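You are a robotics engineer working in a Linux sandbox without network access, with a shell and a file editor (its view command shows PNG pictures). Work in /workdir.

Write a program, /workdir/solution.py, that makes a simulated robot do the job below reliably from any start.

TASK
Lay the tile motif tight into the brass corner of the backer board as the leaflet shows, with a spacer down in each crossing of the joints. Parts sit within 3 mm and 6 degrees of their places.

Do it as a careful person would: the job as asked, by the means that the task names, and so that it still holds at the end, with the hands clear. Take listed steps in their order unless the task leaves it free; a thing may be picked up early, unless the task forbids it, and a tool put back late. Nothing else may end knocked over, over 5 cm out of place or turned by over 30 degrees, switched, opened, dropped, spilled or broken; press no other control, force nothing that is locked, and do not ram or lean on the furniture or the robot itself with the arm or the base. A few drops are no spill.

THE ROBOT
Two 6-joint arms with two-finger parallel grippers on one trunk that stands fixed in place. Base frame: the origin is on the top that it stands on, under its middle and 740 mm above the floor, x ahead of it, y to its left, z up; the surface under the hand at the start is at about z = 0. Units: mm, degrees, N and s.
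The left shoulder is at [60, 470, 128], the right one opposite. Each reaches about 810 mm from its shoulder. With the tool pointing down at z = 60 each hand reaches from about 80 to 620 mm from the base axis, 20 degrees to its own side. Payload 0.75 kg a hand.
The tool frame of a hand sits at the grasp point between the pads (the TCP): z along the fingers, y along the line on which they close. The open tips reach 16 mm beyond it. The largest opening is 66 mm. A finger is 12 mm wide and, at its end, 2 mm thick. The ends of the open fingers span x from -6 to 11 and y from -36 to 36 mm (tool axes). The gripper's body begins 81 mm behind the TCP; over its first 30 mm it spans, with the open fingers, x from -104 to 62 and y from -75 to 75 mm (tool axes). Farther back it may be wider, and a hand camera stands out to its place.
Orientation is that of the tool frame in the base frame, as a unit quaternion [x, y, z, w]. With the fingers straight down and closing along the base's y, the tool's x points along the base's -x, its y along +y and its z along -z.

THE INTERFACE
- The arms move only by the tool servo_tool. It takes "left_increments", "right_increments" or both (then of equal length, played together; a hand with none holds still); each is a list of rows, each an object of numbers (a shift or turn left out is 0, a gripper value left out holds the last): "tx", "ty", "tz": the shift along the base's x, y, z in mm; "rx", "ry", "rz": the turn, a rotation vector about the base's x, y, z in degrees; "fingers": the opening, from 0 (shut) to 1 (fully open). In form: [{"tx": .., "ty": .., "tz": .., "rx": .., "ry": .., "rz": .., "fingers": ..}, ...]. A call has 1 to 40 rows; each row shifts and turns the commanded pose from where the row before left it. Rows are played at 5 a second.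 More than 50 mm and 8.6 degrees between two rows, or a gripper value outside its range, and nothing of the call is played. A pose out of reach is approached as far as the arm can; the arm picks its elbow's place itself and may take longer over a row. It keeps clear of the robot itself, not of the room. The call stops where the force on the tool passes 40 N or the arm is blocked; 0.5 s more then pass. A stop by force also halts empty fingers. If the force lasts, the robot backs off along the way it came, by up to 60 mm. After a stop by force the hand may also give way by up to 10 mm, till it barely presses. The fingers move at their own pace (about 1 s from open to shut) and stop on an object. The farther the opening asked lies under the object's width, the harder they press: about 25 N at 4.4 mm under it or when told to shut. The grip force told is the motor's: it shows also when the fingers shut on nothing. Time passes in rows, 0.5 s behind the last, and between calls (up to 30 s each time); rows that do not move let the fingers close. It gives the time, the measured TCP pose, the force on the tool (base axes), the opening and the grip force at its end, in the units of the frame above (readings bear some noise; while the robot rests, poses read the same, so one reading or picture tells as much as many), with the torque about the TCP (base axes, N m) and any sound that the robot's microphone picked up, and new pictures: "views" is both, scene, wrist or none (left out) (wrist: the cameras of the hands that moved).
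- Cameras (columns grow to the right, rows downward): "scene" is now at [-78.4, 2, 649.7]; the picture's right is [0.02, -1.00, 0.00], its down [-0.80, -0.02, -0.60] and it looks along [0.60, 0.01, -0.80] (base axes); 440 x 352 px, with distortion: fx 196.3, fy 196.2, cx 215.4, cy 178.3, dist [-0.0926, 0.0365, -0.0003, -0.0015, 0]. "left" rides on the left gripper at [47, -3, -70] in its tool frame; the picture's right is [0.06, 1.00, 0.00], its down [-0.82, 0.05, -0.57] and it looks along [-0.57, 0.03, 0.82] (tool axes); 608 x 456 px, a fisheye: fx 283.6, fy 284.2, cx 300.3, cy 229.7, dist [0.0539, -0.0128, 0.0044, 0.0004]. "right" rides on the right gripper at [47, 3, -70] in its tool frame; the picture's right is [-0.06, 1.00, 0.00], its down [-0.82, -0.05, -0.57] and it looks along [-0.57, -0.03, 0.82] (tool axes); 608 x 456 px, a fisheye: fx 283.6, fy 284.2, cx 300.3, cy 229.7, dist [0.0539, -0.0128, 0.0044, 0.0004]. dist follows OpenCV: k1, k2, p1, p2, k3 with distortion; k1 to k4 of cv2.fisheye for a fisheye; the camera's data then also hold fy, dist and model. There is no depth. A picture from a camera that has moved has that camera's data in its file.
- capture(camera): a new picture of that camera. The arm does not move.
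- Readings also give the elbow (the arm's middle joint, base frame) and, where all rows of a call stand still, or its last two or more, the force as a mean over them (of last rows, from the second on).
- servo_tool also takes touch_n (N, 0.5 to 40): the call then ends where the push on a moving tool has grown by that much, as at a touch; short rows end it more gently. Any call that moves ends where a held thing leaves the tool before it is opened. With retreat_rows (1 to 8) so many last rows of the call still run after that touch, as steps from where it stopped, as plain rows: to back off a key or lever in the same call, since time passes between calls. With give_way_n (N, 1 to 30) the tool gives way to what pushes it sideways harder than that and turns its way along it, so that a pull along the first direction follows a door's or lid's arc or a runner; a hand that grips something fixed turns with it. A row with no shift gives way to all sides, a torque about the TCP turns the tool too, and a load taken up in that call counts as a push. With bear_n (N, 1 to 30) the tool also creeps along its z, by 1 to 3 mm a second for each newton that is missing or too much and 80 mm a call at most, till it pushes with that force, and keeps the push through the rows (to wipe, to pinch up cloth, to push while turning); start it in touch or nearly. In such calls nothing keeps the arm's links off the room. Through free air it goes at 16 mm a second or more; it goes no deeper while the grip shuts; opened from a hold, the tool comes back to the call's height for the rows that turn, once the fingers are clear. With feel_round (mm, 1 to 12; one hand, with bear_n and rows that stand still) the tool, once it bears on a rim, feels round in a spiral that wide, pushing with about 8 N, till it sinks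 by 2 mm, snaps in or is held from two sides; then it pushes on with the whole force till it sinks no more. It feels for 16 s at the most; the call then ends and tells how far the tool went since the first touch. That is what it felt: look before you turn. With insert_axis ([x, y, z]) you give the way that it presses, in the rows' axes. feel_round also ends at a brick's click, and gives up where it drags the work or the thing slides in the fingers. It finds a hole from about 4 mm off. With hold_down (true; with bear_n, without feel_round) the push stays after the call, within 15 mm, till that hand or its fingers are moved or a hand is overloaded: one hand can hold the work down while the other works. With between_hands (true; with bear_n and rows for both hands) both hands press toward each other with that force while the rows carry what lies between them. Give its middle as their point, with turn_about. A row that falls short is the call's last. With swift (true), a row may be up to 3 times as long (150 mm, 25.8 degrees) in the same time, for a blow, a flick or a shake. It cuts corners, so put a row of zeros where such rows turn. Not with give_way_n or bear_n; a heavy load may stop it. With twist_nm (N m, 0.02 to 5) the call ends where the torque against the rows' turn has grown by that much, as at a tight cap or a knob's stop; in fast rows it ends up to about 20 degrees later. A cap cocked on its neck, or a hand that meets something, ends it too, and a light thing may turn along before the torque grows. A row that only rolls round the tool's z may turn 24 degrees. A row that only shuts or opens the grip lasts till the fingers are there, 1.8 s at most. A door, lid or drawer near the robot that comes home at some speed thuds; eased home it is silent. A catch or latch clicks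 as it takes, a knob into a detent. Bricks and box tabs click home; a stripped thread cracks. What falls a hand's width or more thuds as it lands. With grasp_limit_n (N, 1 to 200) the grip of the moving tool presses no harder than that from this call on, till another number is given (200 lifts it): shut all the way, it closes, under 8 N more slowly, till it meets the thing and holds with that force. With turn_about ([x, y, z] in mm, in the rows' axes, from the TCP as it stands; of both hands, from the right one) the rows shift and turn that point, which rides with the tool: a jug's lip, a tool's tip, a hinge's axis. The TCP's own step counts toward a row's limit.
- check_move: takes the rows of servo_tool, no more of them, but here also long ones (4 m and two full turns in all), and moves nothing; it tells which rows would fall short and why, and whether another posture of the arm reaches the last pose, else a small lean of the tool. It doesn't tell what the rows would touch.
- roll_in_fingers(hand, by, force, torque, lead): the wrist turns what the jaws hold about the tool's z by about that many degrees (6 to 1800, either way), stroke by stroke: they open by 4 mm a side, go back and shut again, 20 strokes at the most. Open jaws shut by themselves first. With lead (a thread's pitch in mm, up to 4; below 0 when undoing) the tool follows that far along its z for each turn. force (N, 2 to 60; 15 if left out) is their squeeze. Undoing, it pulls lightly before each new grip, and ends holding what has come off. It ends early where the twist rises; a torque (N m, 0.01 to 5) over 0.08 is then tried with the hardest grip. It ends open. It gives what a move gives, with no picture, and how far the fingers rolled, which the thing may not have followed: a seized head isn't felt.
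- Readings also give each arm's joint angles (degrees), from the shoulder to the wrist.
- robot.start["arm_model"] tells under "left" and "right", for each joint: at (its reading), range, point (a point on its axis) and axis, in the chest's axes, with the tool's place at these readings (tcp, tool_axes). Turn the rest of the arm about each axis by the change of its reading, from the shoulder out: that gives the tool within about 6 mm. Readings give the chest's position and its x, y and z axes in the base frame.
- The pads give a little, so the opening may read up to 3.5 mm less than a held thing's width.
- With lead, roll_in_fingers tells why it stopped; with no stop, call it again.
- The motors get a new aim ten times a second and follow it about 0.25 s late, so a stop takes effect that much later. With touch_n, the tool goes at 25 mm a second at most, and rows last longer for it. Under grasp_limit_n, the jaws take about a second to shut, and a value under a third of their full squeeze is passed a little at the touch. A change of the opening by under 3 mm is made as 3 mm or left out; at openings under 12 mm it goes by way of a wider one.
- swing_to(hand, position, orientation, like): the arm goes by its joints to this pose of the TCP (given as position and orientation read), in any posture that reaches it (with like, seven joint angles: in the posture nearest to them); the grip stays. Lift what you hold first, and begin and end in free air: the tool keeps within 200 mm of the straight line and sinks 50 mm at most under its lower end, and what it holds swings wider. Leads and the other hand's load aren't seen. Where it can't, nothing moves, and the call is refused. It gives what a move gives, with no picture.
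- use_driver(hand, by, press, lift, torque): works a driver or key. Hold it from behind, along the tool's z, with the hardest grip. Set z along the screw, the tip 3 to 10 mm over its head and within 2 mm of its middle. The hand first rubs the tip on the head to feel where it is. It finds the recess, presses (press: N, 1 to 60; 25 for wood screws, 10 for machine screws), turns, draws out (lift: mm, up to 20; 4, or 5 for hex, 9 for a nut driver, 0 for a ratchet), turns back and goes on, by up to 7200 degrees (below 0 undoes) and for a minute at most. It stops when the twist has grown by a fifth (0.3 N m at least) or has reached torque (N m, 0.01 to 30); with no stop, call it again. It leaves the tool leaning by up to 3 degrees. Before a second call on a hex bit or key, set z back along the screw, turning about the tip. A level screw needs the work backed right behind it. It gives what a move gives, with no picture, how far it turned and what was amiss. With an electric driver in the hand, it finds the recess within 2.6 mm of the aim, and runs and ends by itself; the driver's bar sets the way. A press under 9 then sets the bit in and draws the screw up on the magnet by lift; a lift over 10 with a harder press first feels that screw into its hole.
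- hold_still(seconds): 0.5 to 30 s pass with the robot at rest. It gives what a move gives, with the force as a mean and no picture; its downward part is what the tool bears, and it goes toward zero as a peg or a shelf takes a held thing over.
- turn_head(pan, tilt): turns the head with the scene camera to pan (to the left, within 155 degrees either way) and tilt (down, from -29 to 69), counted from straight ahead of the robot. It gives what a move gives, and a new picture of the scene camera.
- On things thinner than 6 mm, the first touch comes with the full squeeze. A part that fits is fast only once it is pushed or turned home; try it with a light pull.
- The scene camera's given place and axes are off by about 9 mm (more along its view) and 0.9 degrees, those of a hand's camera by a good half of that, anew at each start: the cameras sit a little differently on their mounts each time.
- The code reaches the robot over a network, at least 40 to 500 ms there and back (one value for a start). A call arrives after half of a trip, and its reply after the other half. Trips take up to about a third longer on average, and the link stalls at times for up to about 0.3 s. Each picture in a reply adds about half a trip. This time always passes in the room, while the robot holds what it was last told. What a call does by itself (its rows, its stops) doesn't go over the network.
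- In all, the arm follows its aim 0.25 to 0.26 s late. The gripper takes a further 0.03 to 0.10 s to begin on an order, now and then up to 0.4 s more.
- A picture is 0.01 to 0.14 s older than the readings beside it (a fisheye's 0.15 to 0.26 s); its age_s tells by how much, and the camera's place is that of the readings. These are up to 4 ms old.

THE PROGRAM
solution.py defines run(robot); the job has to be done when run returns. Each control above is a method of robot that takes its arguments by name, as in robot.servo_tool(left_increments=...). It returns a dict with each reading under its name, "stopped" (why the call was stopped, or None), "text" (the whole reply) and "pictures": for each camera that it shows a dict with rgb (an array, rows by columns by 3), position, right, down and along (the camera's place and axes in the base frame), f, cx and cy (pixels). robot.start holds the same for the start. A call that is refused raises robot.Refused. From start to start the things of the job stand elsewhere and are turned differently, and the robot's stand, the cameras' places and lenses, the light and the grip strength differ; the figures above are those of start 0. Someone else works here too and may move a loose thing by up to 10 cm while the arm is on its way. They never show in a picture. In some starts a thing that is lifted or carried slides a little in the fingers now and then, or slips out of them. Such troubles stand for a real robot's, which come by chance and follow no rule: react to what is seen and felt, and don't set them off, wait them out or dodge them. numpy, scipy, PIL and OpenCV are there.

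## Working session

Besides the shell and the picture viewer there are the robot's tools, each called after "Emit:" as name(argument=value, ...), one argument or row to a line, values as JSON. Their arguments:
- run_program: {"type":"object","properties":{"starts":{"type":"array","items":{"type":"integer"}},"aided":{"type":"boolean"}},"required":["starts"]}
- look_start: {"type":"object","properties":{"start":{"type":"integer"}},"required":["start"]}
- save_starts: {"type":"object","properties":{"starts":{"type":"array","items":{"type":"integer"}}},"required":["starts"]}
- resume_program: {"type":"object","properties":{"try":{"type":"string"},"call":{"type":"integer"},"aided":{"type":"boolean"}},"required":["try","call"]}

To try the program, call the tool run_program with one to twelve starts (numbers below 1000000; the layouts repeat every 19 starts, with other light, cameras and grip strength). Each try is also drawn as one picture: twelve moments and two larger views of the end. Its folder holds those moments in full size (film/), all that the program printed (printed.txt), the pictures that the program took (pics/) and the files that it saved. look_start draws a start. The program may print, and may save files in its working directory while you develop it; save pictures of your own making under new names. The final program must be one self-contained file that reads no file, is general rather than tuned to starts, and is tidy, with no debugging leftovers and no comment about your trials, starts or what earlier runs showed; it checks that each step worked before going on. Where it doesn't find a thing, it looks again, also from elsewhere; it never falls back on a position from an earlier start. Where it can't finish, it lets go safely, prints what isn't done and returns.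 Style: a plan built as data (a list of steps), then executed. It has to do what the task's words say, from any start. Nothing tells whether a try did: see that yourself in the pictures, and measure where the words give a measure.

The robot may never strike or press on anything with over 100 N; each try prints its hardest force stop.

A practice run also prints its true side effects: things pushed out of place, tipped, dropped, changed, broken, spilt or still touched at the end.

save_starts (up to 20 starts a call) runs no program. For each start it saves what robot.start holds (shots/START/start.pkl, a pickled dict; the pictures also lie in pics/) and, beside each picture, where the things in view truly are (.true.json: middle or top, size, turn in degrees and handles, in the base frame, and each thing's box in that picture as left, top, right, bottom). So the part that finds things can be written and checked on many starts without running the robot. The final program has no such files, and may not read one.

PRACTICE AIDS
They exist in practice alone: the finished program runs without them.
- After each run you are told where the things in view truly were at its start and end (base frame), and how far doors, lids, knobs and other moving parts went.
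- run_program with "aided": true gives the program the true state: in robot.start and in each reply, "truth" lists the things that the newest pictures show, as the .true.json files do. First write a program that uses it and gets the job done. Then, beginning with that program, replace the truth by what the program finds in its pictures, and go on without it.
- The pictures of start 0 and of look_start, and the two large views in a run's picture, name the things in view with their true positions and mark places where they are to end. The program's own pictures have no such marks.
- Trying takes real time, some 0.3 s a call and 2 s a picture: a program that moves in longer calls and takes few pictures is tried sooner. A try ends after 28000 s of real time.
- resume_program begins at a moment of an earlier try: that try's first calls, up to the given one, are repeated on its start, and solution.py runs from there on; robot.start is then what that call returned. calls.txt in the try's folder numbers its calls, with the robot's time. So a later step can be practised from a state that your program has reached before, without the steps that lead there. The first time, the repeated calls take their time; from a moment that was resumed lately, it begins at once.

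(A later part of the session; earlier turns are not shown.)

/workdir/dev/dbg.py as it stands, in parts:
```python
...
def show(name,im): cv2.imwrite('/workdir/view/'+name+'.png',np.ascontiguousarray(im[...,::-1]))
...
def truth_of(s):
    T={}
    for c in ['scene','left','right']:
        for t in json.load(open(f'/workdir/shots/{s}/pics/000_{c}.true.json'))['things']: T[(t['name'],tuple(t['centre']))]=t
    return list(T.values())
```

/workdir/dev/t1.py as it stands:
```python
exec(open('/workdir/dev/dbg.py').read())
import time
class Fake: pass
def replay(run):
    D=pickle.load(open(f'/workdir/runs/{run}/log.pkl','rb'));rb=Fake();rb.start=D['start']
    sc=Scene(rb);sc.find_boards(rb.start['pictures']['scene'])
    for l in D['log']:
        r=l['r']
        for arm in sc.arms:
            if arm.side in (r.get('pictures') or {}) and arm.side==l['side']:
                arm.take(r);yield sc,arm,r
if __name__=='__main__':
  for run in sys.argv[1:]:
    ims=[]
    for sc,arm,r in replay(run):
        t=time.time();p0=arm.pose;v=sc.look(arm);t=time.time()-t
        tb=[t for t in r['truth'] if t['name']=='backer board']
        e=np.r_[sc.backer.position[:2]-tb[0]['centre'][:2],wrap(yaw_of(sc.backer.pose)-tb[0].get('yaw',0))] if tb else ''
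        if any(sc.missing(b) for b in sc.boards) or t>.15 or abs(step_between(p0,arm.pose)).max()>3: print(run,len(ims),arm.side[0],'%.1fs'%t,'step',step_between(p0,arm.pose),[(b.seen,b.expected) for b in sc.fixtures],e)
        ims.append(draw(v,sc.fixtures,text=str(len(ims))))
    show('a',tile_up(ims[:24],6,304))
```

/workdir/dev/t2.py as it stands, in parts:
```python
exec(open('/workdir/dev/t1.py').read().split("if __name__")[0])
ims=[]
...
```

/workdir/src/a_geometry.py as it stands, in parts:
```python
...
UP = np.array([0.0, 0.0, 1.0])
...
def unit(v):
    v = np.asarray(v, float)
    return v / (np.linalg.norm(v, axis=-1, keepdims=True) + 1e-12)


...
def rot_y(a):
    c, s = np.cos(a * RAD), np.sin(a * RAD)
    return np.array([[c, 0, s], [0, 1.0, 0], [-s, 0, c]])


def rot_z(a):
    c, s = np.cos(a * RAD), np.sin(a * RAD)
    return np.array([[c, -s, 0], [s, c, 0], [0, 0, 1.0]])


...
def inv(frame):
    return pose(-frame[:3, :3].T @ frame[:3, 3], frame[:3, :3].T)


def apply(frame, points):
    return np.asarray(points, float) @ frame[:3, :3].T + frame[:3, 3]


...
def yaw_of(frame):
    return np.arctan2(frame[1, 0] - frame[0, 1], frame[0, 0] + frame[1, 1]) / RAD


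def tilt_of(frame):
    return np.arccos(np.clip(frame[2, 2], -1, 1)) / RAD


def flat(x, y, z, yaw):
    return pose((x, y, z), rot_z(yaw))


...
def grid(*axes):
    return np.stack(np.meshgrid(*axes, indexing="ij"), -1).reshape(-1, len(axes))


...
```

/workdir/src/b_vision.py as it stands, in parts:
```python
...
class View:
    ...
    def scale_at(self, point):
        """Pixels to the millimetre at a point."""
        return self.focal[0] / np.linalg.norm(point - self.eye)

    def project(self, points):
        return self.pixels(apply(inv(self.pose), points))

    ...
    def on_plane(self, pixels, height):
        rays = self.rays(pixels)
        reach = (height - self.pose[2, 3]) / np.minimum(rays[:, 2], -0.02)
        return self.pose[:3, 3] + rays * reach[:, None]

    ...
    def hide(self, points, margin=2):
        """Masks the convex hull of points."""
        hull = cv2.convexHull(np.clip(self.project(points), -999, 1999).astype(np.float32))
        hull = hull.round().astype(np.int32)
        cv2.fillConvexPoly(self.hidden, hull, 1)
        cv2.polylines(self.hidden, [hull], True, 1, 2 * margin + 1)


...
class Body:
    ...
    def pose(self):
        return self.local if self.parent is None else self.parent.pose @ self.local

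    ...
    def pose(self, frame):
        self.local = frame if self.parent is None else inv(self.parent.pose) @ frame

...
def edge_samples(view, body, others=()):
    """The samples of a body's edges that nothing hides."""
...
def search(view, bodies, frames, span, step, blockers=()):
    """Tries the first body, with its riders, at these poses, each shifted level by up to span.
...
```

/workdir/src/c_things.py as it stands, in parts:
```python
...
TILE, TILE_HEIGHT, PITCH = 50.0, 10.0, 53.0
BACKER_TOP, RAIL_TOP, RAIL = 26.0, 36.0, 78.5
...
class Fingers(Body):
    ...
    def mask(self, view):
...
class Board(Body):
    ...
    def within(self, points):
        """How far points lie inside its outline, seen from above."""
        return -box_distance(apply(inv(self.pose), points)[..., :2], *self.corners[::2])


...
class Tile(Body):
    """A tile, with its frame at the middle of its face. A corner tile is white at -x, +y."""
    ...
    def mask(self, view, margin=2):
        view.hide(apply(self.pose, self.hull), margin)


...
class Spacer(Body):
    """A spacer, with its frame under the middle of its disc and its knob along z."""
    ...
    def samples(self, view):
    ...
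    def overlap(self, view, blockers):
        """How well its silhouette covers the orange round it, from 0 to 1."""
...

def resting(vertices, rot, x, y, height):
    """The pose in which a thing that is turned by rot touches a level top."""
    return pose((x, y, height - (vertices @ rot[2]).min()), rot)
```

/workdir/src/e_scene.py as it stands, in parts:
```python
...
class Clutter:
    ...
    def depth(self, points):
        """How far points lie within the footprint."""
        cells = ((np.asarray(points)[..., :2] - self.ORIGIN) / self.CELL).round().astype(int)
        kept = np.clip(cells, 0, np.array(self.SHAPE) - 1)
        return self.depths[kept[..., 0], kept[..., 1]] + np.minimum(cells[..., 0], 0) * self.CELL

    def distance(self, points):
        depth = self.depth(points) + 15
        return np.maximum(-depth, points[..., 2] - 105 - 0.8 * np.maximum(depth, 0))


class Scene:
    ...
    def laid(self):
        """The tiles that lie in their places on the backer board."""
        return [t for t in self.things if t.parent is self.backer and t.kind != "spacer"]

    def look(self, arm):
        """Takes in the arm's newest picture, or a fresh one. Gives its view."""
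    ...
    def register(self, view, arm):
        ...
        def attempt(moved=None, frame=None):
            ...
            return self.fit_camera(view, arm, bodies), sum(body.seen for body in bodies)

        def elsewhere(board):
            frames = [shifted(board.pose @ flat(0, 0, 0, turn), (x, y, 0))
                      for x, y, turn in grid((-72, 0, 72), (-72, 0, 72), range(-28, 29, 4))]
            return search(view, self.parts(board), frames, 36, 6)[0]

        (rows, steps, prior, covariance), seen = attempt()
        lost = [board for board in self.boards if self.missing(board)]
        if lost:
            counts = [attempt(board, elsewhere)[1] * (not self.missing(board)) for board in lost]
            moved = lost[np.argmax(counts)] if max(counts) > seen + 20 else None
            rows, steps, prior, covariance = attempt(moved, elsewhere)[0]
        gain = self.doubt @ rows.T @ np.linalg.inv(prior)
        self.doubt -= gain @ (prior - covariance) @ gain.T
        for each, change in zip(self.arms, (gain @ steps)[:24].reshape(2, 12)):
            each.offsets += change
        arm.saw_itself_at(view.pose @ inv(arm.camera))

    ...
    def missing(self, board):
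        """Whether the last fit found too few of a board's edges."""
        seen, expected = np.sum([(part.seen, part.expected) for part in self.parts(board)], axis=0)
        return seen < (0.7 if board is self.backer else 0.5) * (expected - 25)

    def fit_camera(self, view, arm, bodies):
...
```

View /workdir/view/a.png

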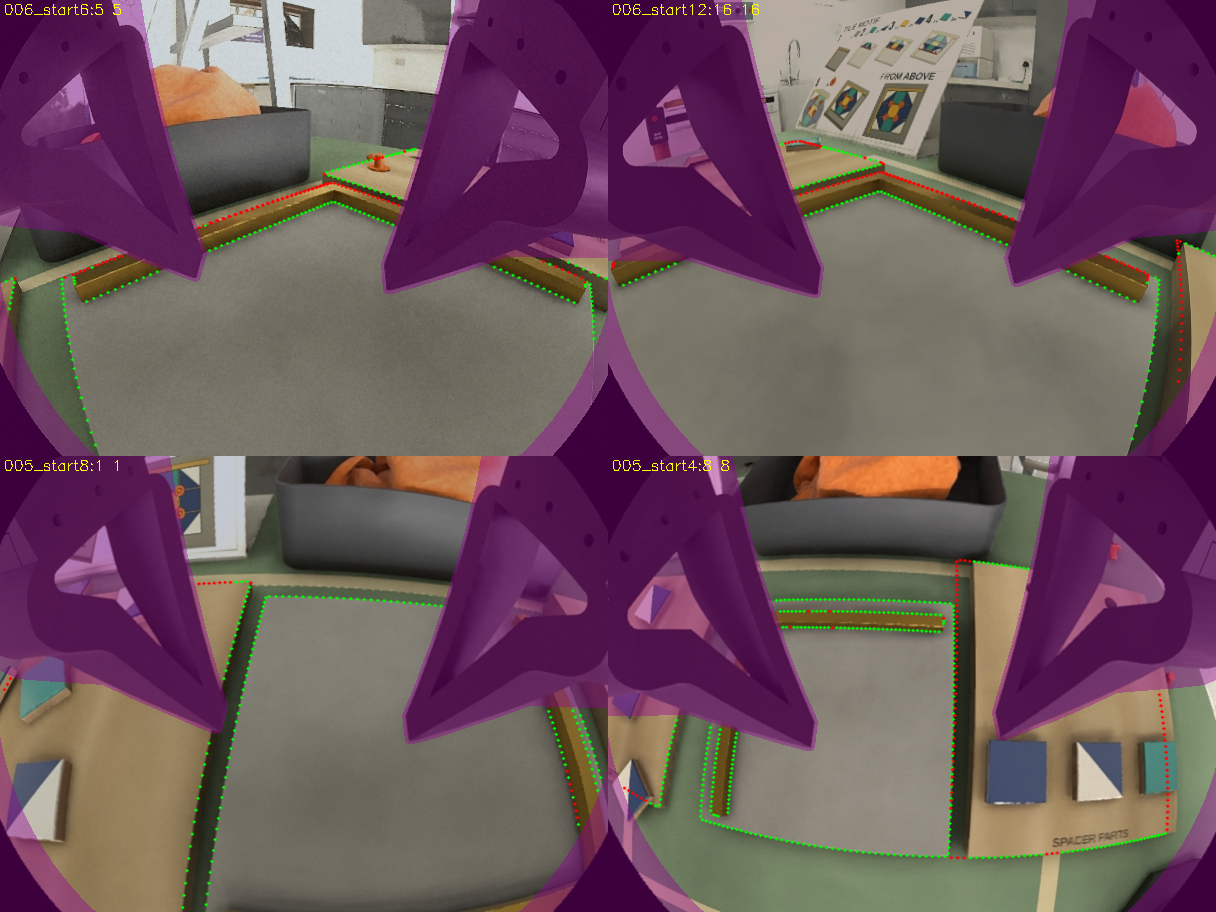

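```bash
cd /workdir; python3 - <<'E'
s=open('src/e_scene.py').read()
s=s.replace('''        lost = [board for board in self.boards if self.missing(board)]
        if lost:
            counts = [attempt(board, elsewhere)[1] * (not self.missing(board)) for board in lost]
''','''        lost = [board for board in self.boards if self.missing(board)]
        if lost:
            counts = [attempt(board, elsewhere)[1] * (board.share > 0.6) for board in lost]
''')
s=s.replace('''        return seen < (0.7 if board is self.backer else 0.5) * (expected - 25)
''','''        return seen < 0.7 * expected - 12 and (board is self.backer or expected > 70)
''')
s+='''
    def support(self, point):
        """The height of the board or the table under a point."""
        return max([board.height for board in self.boards if board.within(point) > 0], default=0.0)

    def loose(self, kind=None):
        return [t for t in self.things if t.parent is None and kind in (None, t.kind)]

    def blockers(self, thing):
        """What may hide a thing from a camera."""
        return [other for other in self.fixtures + self.things
                if other is not thing and not isinstance(other.parent, Arm)]

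    def in_view(self, view, thing):
        """The part of a thing's edges that a view could show."""
        shown = len(edge_samples(view, thing, self.blockers(thing))[0])
        return shown / max(len(thing.samples(view)[0]), 1)

    def refit(self, view, thing, sigma, reach):
        """Fits a thing whose edges may lie up to reach away."""
        thing.sigma = np.array(sigma, float)
        widest = int(np.clip(reach * view.scale_at(thing.position), 3, 14))
        fit(view, [thing], sorted({widest, min(widest, 6), 3, 2}, reverse=True), self.blockers(thing))

    def tile_rests(self, kind, point):
        """The ways in which a tile can lie at a place: flat, or leaning off a board."""
        rots, tops = [np.eye(3)], {self.support(point)}
        for board in self.boards:
            if abs(board.within(point)) < 35:
                local = apply(inv(board.pose), point)[:2]
                axis = np.argmax(np.abs(local) - board.corners[2])
                outward = yaw_of(board.pose) + 90 * axis + 180 * (local[axis] < 0)
                rots += [rot_z(outward) @ rot_y(tilt) for tilt in (15, 27)]
                tops |= {0.0, board.height}
        turns = [rot_z(a) for a in range(0, 360 if kind == "corner" else 90, 10)]
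        return ([resting(Tile.vertices, turn, *point[:2], top) for top in tops for turn in turns]
                + [resting(Tile.vertices, rot @ turn, *point[:2], 0) for rot in rots[1:] for turn in turns])

    def spacer_rests(self, point):
        """The ways in which a spacer can lie at a place."""
        tops = {self.support(point + (x, y, 0)) for x in (-12, 12) for y in (-12, 12)}
        if any(tile.distance(point * (1, 1, 0) + UP * RAIL_TOP) < 4 for tile in self.laid()):
            tops = {RAIL_TOP}
        return [resting(Spacer.vertices, rot, *point[:2], top) for top in tops for rot in SPACER_RESTS] + [
            pose((*point[:2], top)) for top in tops if top > 20]

    def tile_at(self, view, kinds, point):
        """The tile that best explains a patch of colour."""
        found = []
        for kind in kinds:
            probe = Tile(np.eye(4), kind)
            for frame in search(view, [probe], self.tile_rests(kind, point), 21, 3, self.blockers(None))[:4]:
                found.append(Tile(frame, kind))
                self.refit(view, found[-1], (3, 3, 1.5, 6, 6, 5), 4)
        tile = max(found, key=lambda t: 2 * t.seen - t.expected)
        return tile if self.settle_tile(view, tile) else None

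    def settle_tile(self, view, tile):
        """Takes a fitted tile to lie flat if it nearly does. Tells whether the view bears it out."""
        fitted, seen, top = tile.pose, tile.seen, self.support(tile.position) + TILE_HEIGHT
        if tilt_of(fitted) < 9 and abs(fitted[2, 3] - top) < 5:
            tile.pose = flat(*view.on_plane(view.project(tile.position), top)[0, :2], top, yaw_of(fitted))
            self.refit(view, tile, (2, 2, 0.5, 0.3, 0.3, 3), 2)
            if tile.seen < 0.9 * seen:
                tile.pose = fitted
                self.refit(view, tile, (2, 2, 1, 2, 2, 2), 1)
        return tile.share > 0.65 and sum(count > 2 for count in tile.sides.values()) > 2

    def spacer_at(self, view, point):
        """The spacer that best explains a patch of orange."""
        found, blockers = [], self.blockers(None)
        frames = self.spacer_rests(point)
        for frame in search(view, [Spacer(np.eye(4))], frames, 10.5, 1.5, blockers)[:14]:
            found.append(Spacer(frame))
            self.refit(view, found[-1], (2, 2, 0.5, 2, 2, 8), 2)
            found[-1].match = found[-1].overlap(view, blockers)
        spacer = max(found, key=lambda s: s.match + 0.1 * s.share)
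        return spacer if spacer.match > 0.65 else None

    def discover(self, view):
        """Adds the tiles and spacers that a view shows and that are not known yet."""
        shown = view.hidden.copy()
        for thing in self.things:
            thing.mask(view, 3)
        for box in self.rails.boxes:
            for share in np.arange(8) / 8:
                ends = np.array(box) + np.outer((share, share - 7 / 8), np.diff(box, axis=0) * (np.diff(box, axis=0) > 50))
                view.hide(apply(self.rails.pose, grid(*ends.T)), 3)
        unexplained, view.hidden = view.hidden < 0.5, shown
        for colour, kinds in (("blue", ("blue", "corner")), ("teal", ("teal",)),
                              ("yellow", ("yellow",)), ("orange", ())):
            patches = ((view.colour(colour, 3) > 0.55) & unexplained).astype(np.uint8)
            _, _, stats, middles = cv2.connectedComponentsWithStats(patches)
            for area, pixel in sorted(zip(stats[1:, 4], map(tuple, middles[1:])), reverse=True):
                point = view.on_plane(pixel, 20)[0]
                point = view.on_plane(pixel, self.support(point) + 10)[0]
                slope = -unit(point - view.eye)[2]
                size = area / view.scale_at(point) ** 2
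                low, high = (300 * slope, 3500) if kinds else (150, 1000)
                if (not low < size < high or slope < 0.45 or self.clutter.depth(point) > 0
                        or view.scale_at(point) < 0.7 or self.is_taken(point, 5)):
                    continue
                thing = self.tile_at(view, kinds, point) if kinds else self.spacer_at(view, point)
                if thing and self.in_view(view, thing) > 0.6 and not self.is_taken(thing.position, 4):
                    self.things.append(thing)

    def is_taken(self, point, margin):
        return any(thing.distance(point) < margin for thing in self.loose())
'''
open('src/e_scene.py','w').write(s)
s=open('src/c_things.py').read()
s=s.replace('''def resting(''','''# A spacer stands on its cross or its knob, or lies on its rim and one blade, two blades or its knob.
SPACER_RESTS = ([rot_z(a) @ rot_y(tilt) for tilt in (0, 180) for a in range(0, 90, 18)]
                + [rot_z(a) @ rot_y(tilt) @ rot_z(spin) for a in range(0, 360, 15)
                   for tilt, spin in ((44.4, 45), (54.5, 0), (116, 0), (116, 30), (116, 60))])


def resting(''')
open('src/c_things.py','w').write(s)
E
cat > dev/t3.py <<'E'
exec(open('/workdir/dev/t1.py').read().split("if __name__")[0])
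def near(th,truth,sc):
    tb=[t for t in truth if t['name']=='backer board'][0]
    G=flat(*tb['centre'][:2],0,tb['yaw'])@inv(sc.backer.pose);P=G@th.pose
    c=apply(P,(0,0,5 if th.kind=='spacer' else -5))
    C=[t for t in truth if 'board' not in t['name'] and ('spacer' in t['name'])==(th.kind=='spacer')]
    t=min(C,key=lambda t:np.linalg.norm(c-t['centre']));return t,c-t['centre'],P
for run in sys.argv[1:]:
    TR={}
    for i,(sc,arm,r) in enumerate(replay(run)):
        if not TR: TR={(t['name'],tuple(t['centre'])):t for t in truth_of(int(run.split('start')[1])) if t['name']!='backer board'}
        for t in r['truth']:
            if t['name']=='backer board': TR['b']=t
        if 'b' not in TR: continue
        sc.things=[];v=sc.look(arm);t0=time.time();sc.discover(v);out=[]
        for th in sc.things:
            t,e,P=near(th,list(TR.values()),sc);dt=tilt_of(P)-t['tilt']
            bad=np.linalg.norm(e)>6 or abs(dt)>6 or (th.kind=='corner')!=('corner' in t['name'])
            out.append(th.kind[0] if not bad else '[%s e%s tilt %.0f/%d sc%.1f m%.2f s%.2f]'%(th.kind,e.round(),tilt_of(P),t['tilt'],v.scale_at(th.position),getattr(th,'match',0),th.share))
        print(run,i,arm.side[0],'%.1fs'%(time.time()-t0),' '.join(out))
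E
python3 dev/t3.py 005_start4 005_start8 006_start6 006_start12 006_start11 | cut -c1-260
```

```text
005_start4 0 l 0.6s b b c
005_start4 1 l 0.4s b
005_start4 2 l 0.0s 
005_start4 3 l 0.3s c
005_start4 4 l 0.4s c c
005_start4 5 l 0.5s c
005_start4 6 l 0.4s c c
005_start4 7 l 0.4s c y
005_start4 8 r 0.7s b c t
005_start4 9 r 0.4s b c
005_start4 10 r 0.4s 
005_start4 11 r 0.3s b
005_start4 12 r 0.3s b c
005_start4 13 r 0.3s b c
005_start4 14 r 0.7s b c
005_start4 15 r 0.4s b c t
005_start4 16 l 0.7s b c c c t
005_start4 17 l 0.7s b c c c t
005_start4 18 l 0.7s b c c c t
005_start8 0 l 0.4s b c y
005_start8 1 l 0.2s [corner e[-26.00   5.00  -0.00] tilt 0/0 sc1.3 m0.00 s0.90]
005_start8 2 l 0.0s 
005_start8 3 l 0.5s c s
005_start8 4 l 0.4s c c
005_start8 5 l 0.4s c c
005_start8 6 l 0.4s c c
005_start8 7 l 0.5s c c y
005_start8 8 r 1.2s b c t [spacer e[-3.00 -1.00  0.00] tilt 54/44 sc1.0 m0.85 s1.00] [spacer e[ 4.00  2.00  2.00] tilt 1/116 sc0.7 m0.65 s0.65]
005_start8 9 r 0.8s b s
005_start8 10 r 0.4s s
005_start8 11 r 0.1s 
005_start8 12 r 0.7s b s
005_start8 13 r 0.7s b s
005_start8 14 r 0.7s b s
005_start8 15 r 0.6s b c t s
005_start8 16 l 0.4s c c y
005_start8 17 l 0.4s c y
005_start8 18 l 0.3s c y
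006_start6 0 l 0.7s b c c y
006_start6 1 l 0.2s b y
006_start6 2 l 0.1s y
006_start6 3 l 0.0s 
006_start6 4 l 0.1s y
006_start6 5 l 0.0s 
006_start6 6 l 0.0s 
006_start6 7 l 0.4s b c y
006_start6 8 l 0.5s b c c t y
006_start6 9 l 0.4s b c y
006_start6 10 l 0.5s b c c y
006_start6 11 r 0.5s b c t y
006_start6 12 r 0.4s s
006_start6 13 r 0.3s b
006_start6 14 r 0.1s [yellow e[ 1.00  8.00 -2.00] tilt 16/25 sc1.0 m0.00 s1.00]
006_start6 15 r 0.2s 
006_start6 16 r 0.0s 
006_start6 17 r 0.0s 
006_start6 18 r 0.9s b
006_start6 19 r 1.6s b c t s
006_start6 20 r 1.6s c t s
006_start6 21 r 1.7s b s s s
006_start12 0 l 1.1s b c c y s
006_start12 1 l 0.3s 
006_start12 2 l 0.5s c
006_start12 3 l 0.4s s
006_start12 4 l 0.5s c
006_start12 5 l 0.0s 
006_start12 6 l 0.0s 
006_start12 7 l 0.6s b c
006_start12 8 l 1.0s [blue e[-0.00  0.00 -0.00] tilt 6/0 sc1.4 m0.00 s1.00] c c c t y
006_start12 9 l 0.8s b c c y
006_start12 10 l 0.3s c b
006_start12 11 r 1.0s c c t s
006_start12 12 r 0.7s b
006_start12 13 r 0.4s b c
006_start12 14 r 0.0s 
006_start12 15 r 0.3s b
006_start12 16 r 0.0s 
006_start12 17 r 0.0s 
006_start12 18 r 1.0s b c s
006_start12 19 r 2.1s b c t s s
006_start12 20 r 0.8s b c t
006_start12 21 r 1.9s b t s s
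006_start11 0 l 1.7s b c c c y
006_start11 1 l 0.1s t
006_start11 2 l 0.5s c b
006_start11 3 l 0.0s 
006_start11 4 l 0.7s c s
006_start11 5 l 0.0s 
006_start11 6 l 0.0s 
006_start11 7 l 0.5s b c
006_start11 8 l 0.8s b c c t
006_start11 9 l 0.4s c b t
006_start11 10 l 0.2s c t
006_start11 11 r 0.8s b b c c t
006_start11 12 r 0.4s s
006_start11 13 r 0.3s b
006_start11 14 r 0.0s 
006_start11 15 r 0.5s 
006_start11 16 r 0.0s 
006_start11 17 r 0.0s 
006_start11 18 r 0.9s b s
006_start11 19 r 1.3s b c t s s
006_start11 20 r 2.1s t s s s s
006_start11 21 r 1.7s s s s
```

```bash
cd /workdir; python3 - <<'E'
exec(open('/workdir/dev/dbg.py').read())
for s in range(19):
    T=truth_of(s);b=[t for t in T if t['name']=='backer board'][0]
    print(s,b['centre'][:2],b['yaw'],'S',[(int(t['centre'][0]),int(t['centre'][1]),int(t['centre'][2]),t['tilt']) for t in T if t['name']=='tile spacer'],'lean',[(int(t['centre'][0]),int(t['centre'][1]),t['tilt']) for t in T if t['name'].endswith('tile') and (t['tilt'] or t['centre'][2]<10)])
E
```

```text
0 [302.0, -24.0] -179.0 S [(367, -219, 29, 0), (408, -398, 13, 44), (489, -240, 13, 54), (448, -318, 29, 0)] lean [(386, 141, 29)]
1 [354.0, -21.0] -89.0 S [(364, -237, 29, 0), (353, -336, 29, 0), (443, -246, 29, 0), (482, -305, 13, 44)] lean [(395, 371, 17), (204, 198, 20)]
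2 [340.0, -15.0] -90.0 S [(324, -263, 29, 0), (355, -359, 29, 0), (401, -239, 29, 0), (472, -424, 13, 44)] lean [(262, 371, 15)]
3 [306.0, 43.0] -95.0 S [(320, -172, 29, 0), (323, -272, 29, 0), (400, -170, 29, 0), (403, -270, 29, 0)] lean [(389, 420, 20), (153, 268, 21)]
4 [318.0, -81.0] -89.0 S [(382, -275, 29, 0), (381, -453, 12, 0), (571, -422, 10, 116), (503, -332, 13, 44)] lean [(470, 315, 23)]
5 [322.0, -6.0] -87.0 S [(315, -234, 29, 0), (333, -332, 29, 0), (464, -227, 12, 180), (412, -317, 29, 0)] lean [(201, 274, 16), (396, 370, 18)]
6 [278.0, 23.0] -179.0 S [(314, -173, 29, 0), (369, -392, 10, 116), (394, -171, 29, 0), (440, -231, 13, 44)] lean [(249, 175, 25), (157, 265, 19)]
7 [369.0, -18.0] -89.0 S [(359, -249, 29, 0), (367, -348, 29, 0), (479, -220, 13, 44), (447, -341, 29, 0)] lean [(421, 372, 16)]
8 [347.0, 47.0] 91.0 S [(382, -175, 29, 0), (428, -94, 13, 44), (503, -231, 13, 44), (153, -276, 10, 116)] lean [(343, 419, 19)]
9 [286.0, 28.0] -94.0 S [(164, -353, 13, 53), (467, -212, 10, 116), (307, -356, 13, 44), (453, -336, 12, 0)] lean [(314, 418, 17)]
10 [302.0, -13.0] -86.0 S [(476, -372, 10, 117), (398, -414, 10, 116), (412, -225, 29, 0), (356, -424, 10, 117)] lean [(329, 369, 18), (406, 366, 25)]
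11 [314.0, 18.0] -89.0 S [(332, -175, 29, 0), (332, -275, 29, 0), (412, -175, 29, 0), (358, -392, 10, 116)] lean [(342, 415, 18), (150, 332, 19)]
12 [298.0, 19.0] -89.0 S [(382, -175, 29, 0), (169, -158, 10, 116), (531, -245, 13, 44), (462, -275, 29, 0)] lean [(280, 422, 20)]
13 [340.0, 85.0] -90.0 S [(317, -153, 29, 0), (324, -253, 29, 0), (445, -156, 13, 44), (404, -248, 29, 0)] lean []
14 [340.0, -15.0] -90.0 S [(382, -225, 29, 0), (382, -325, 29, 0), (462, -225, 29, 0), (470, -405, 12, 0)] lean [(286, 370, 20), (377, 365, 19), (199, 338, 20)]
15 [240.0, -23.0] -91.0 S [(382, -225, 29, 0), (386, -438, 10, 116), (462, -225, 29, 0), (462, -325, 29, 0)] lean []
16 [348.0, -20.0] -93.0 S [(359, -249, 29, 0), (350, -349, 29, 0), (439, -257, 29, 0), (430, -356, 29, 0)] lean []
17 [372.0, -21.0] -93.0 S [(499, -369, 10, 116), (367, -316, 29, 0), (447, -216, 29, 0), (442, -396, 13, 44)] lean [(369, 355, 18), (244, 365, 16)]
18 [303.0, 76.0] -176.0 S [(297, -153, 29, 0), (312, -252, 29, 0), (377, -141, 29, 0), (504, -254, 10, 116)] lean [(455, 471, 16)]
```

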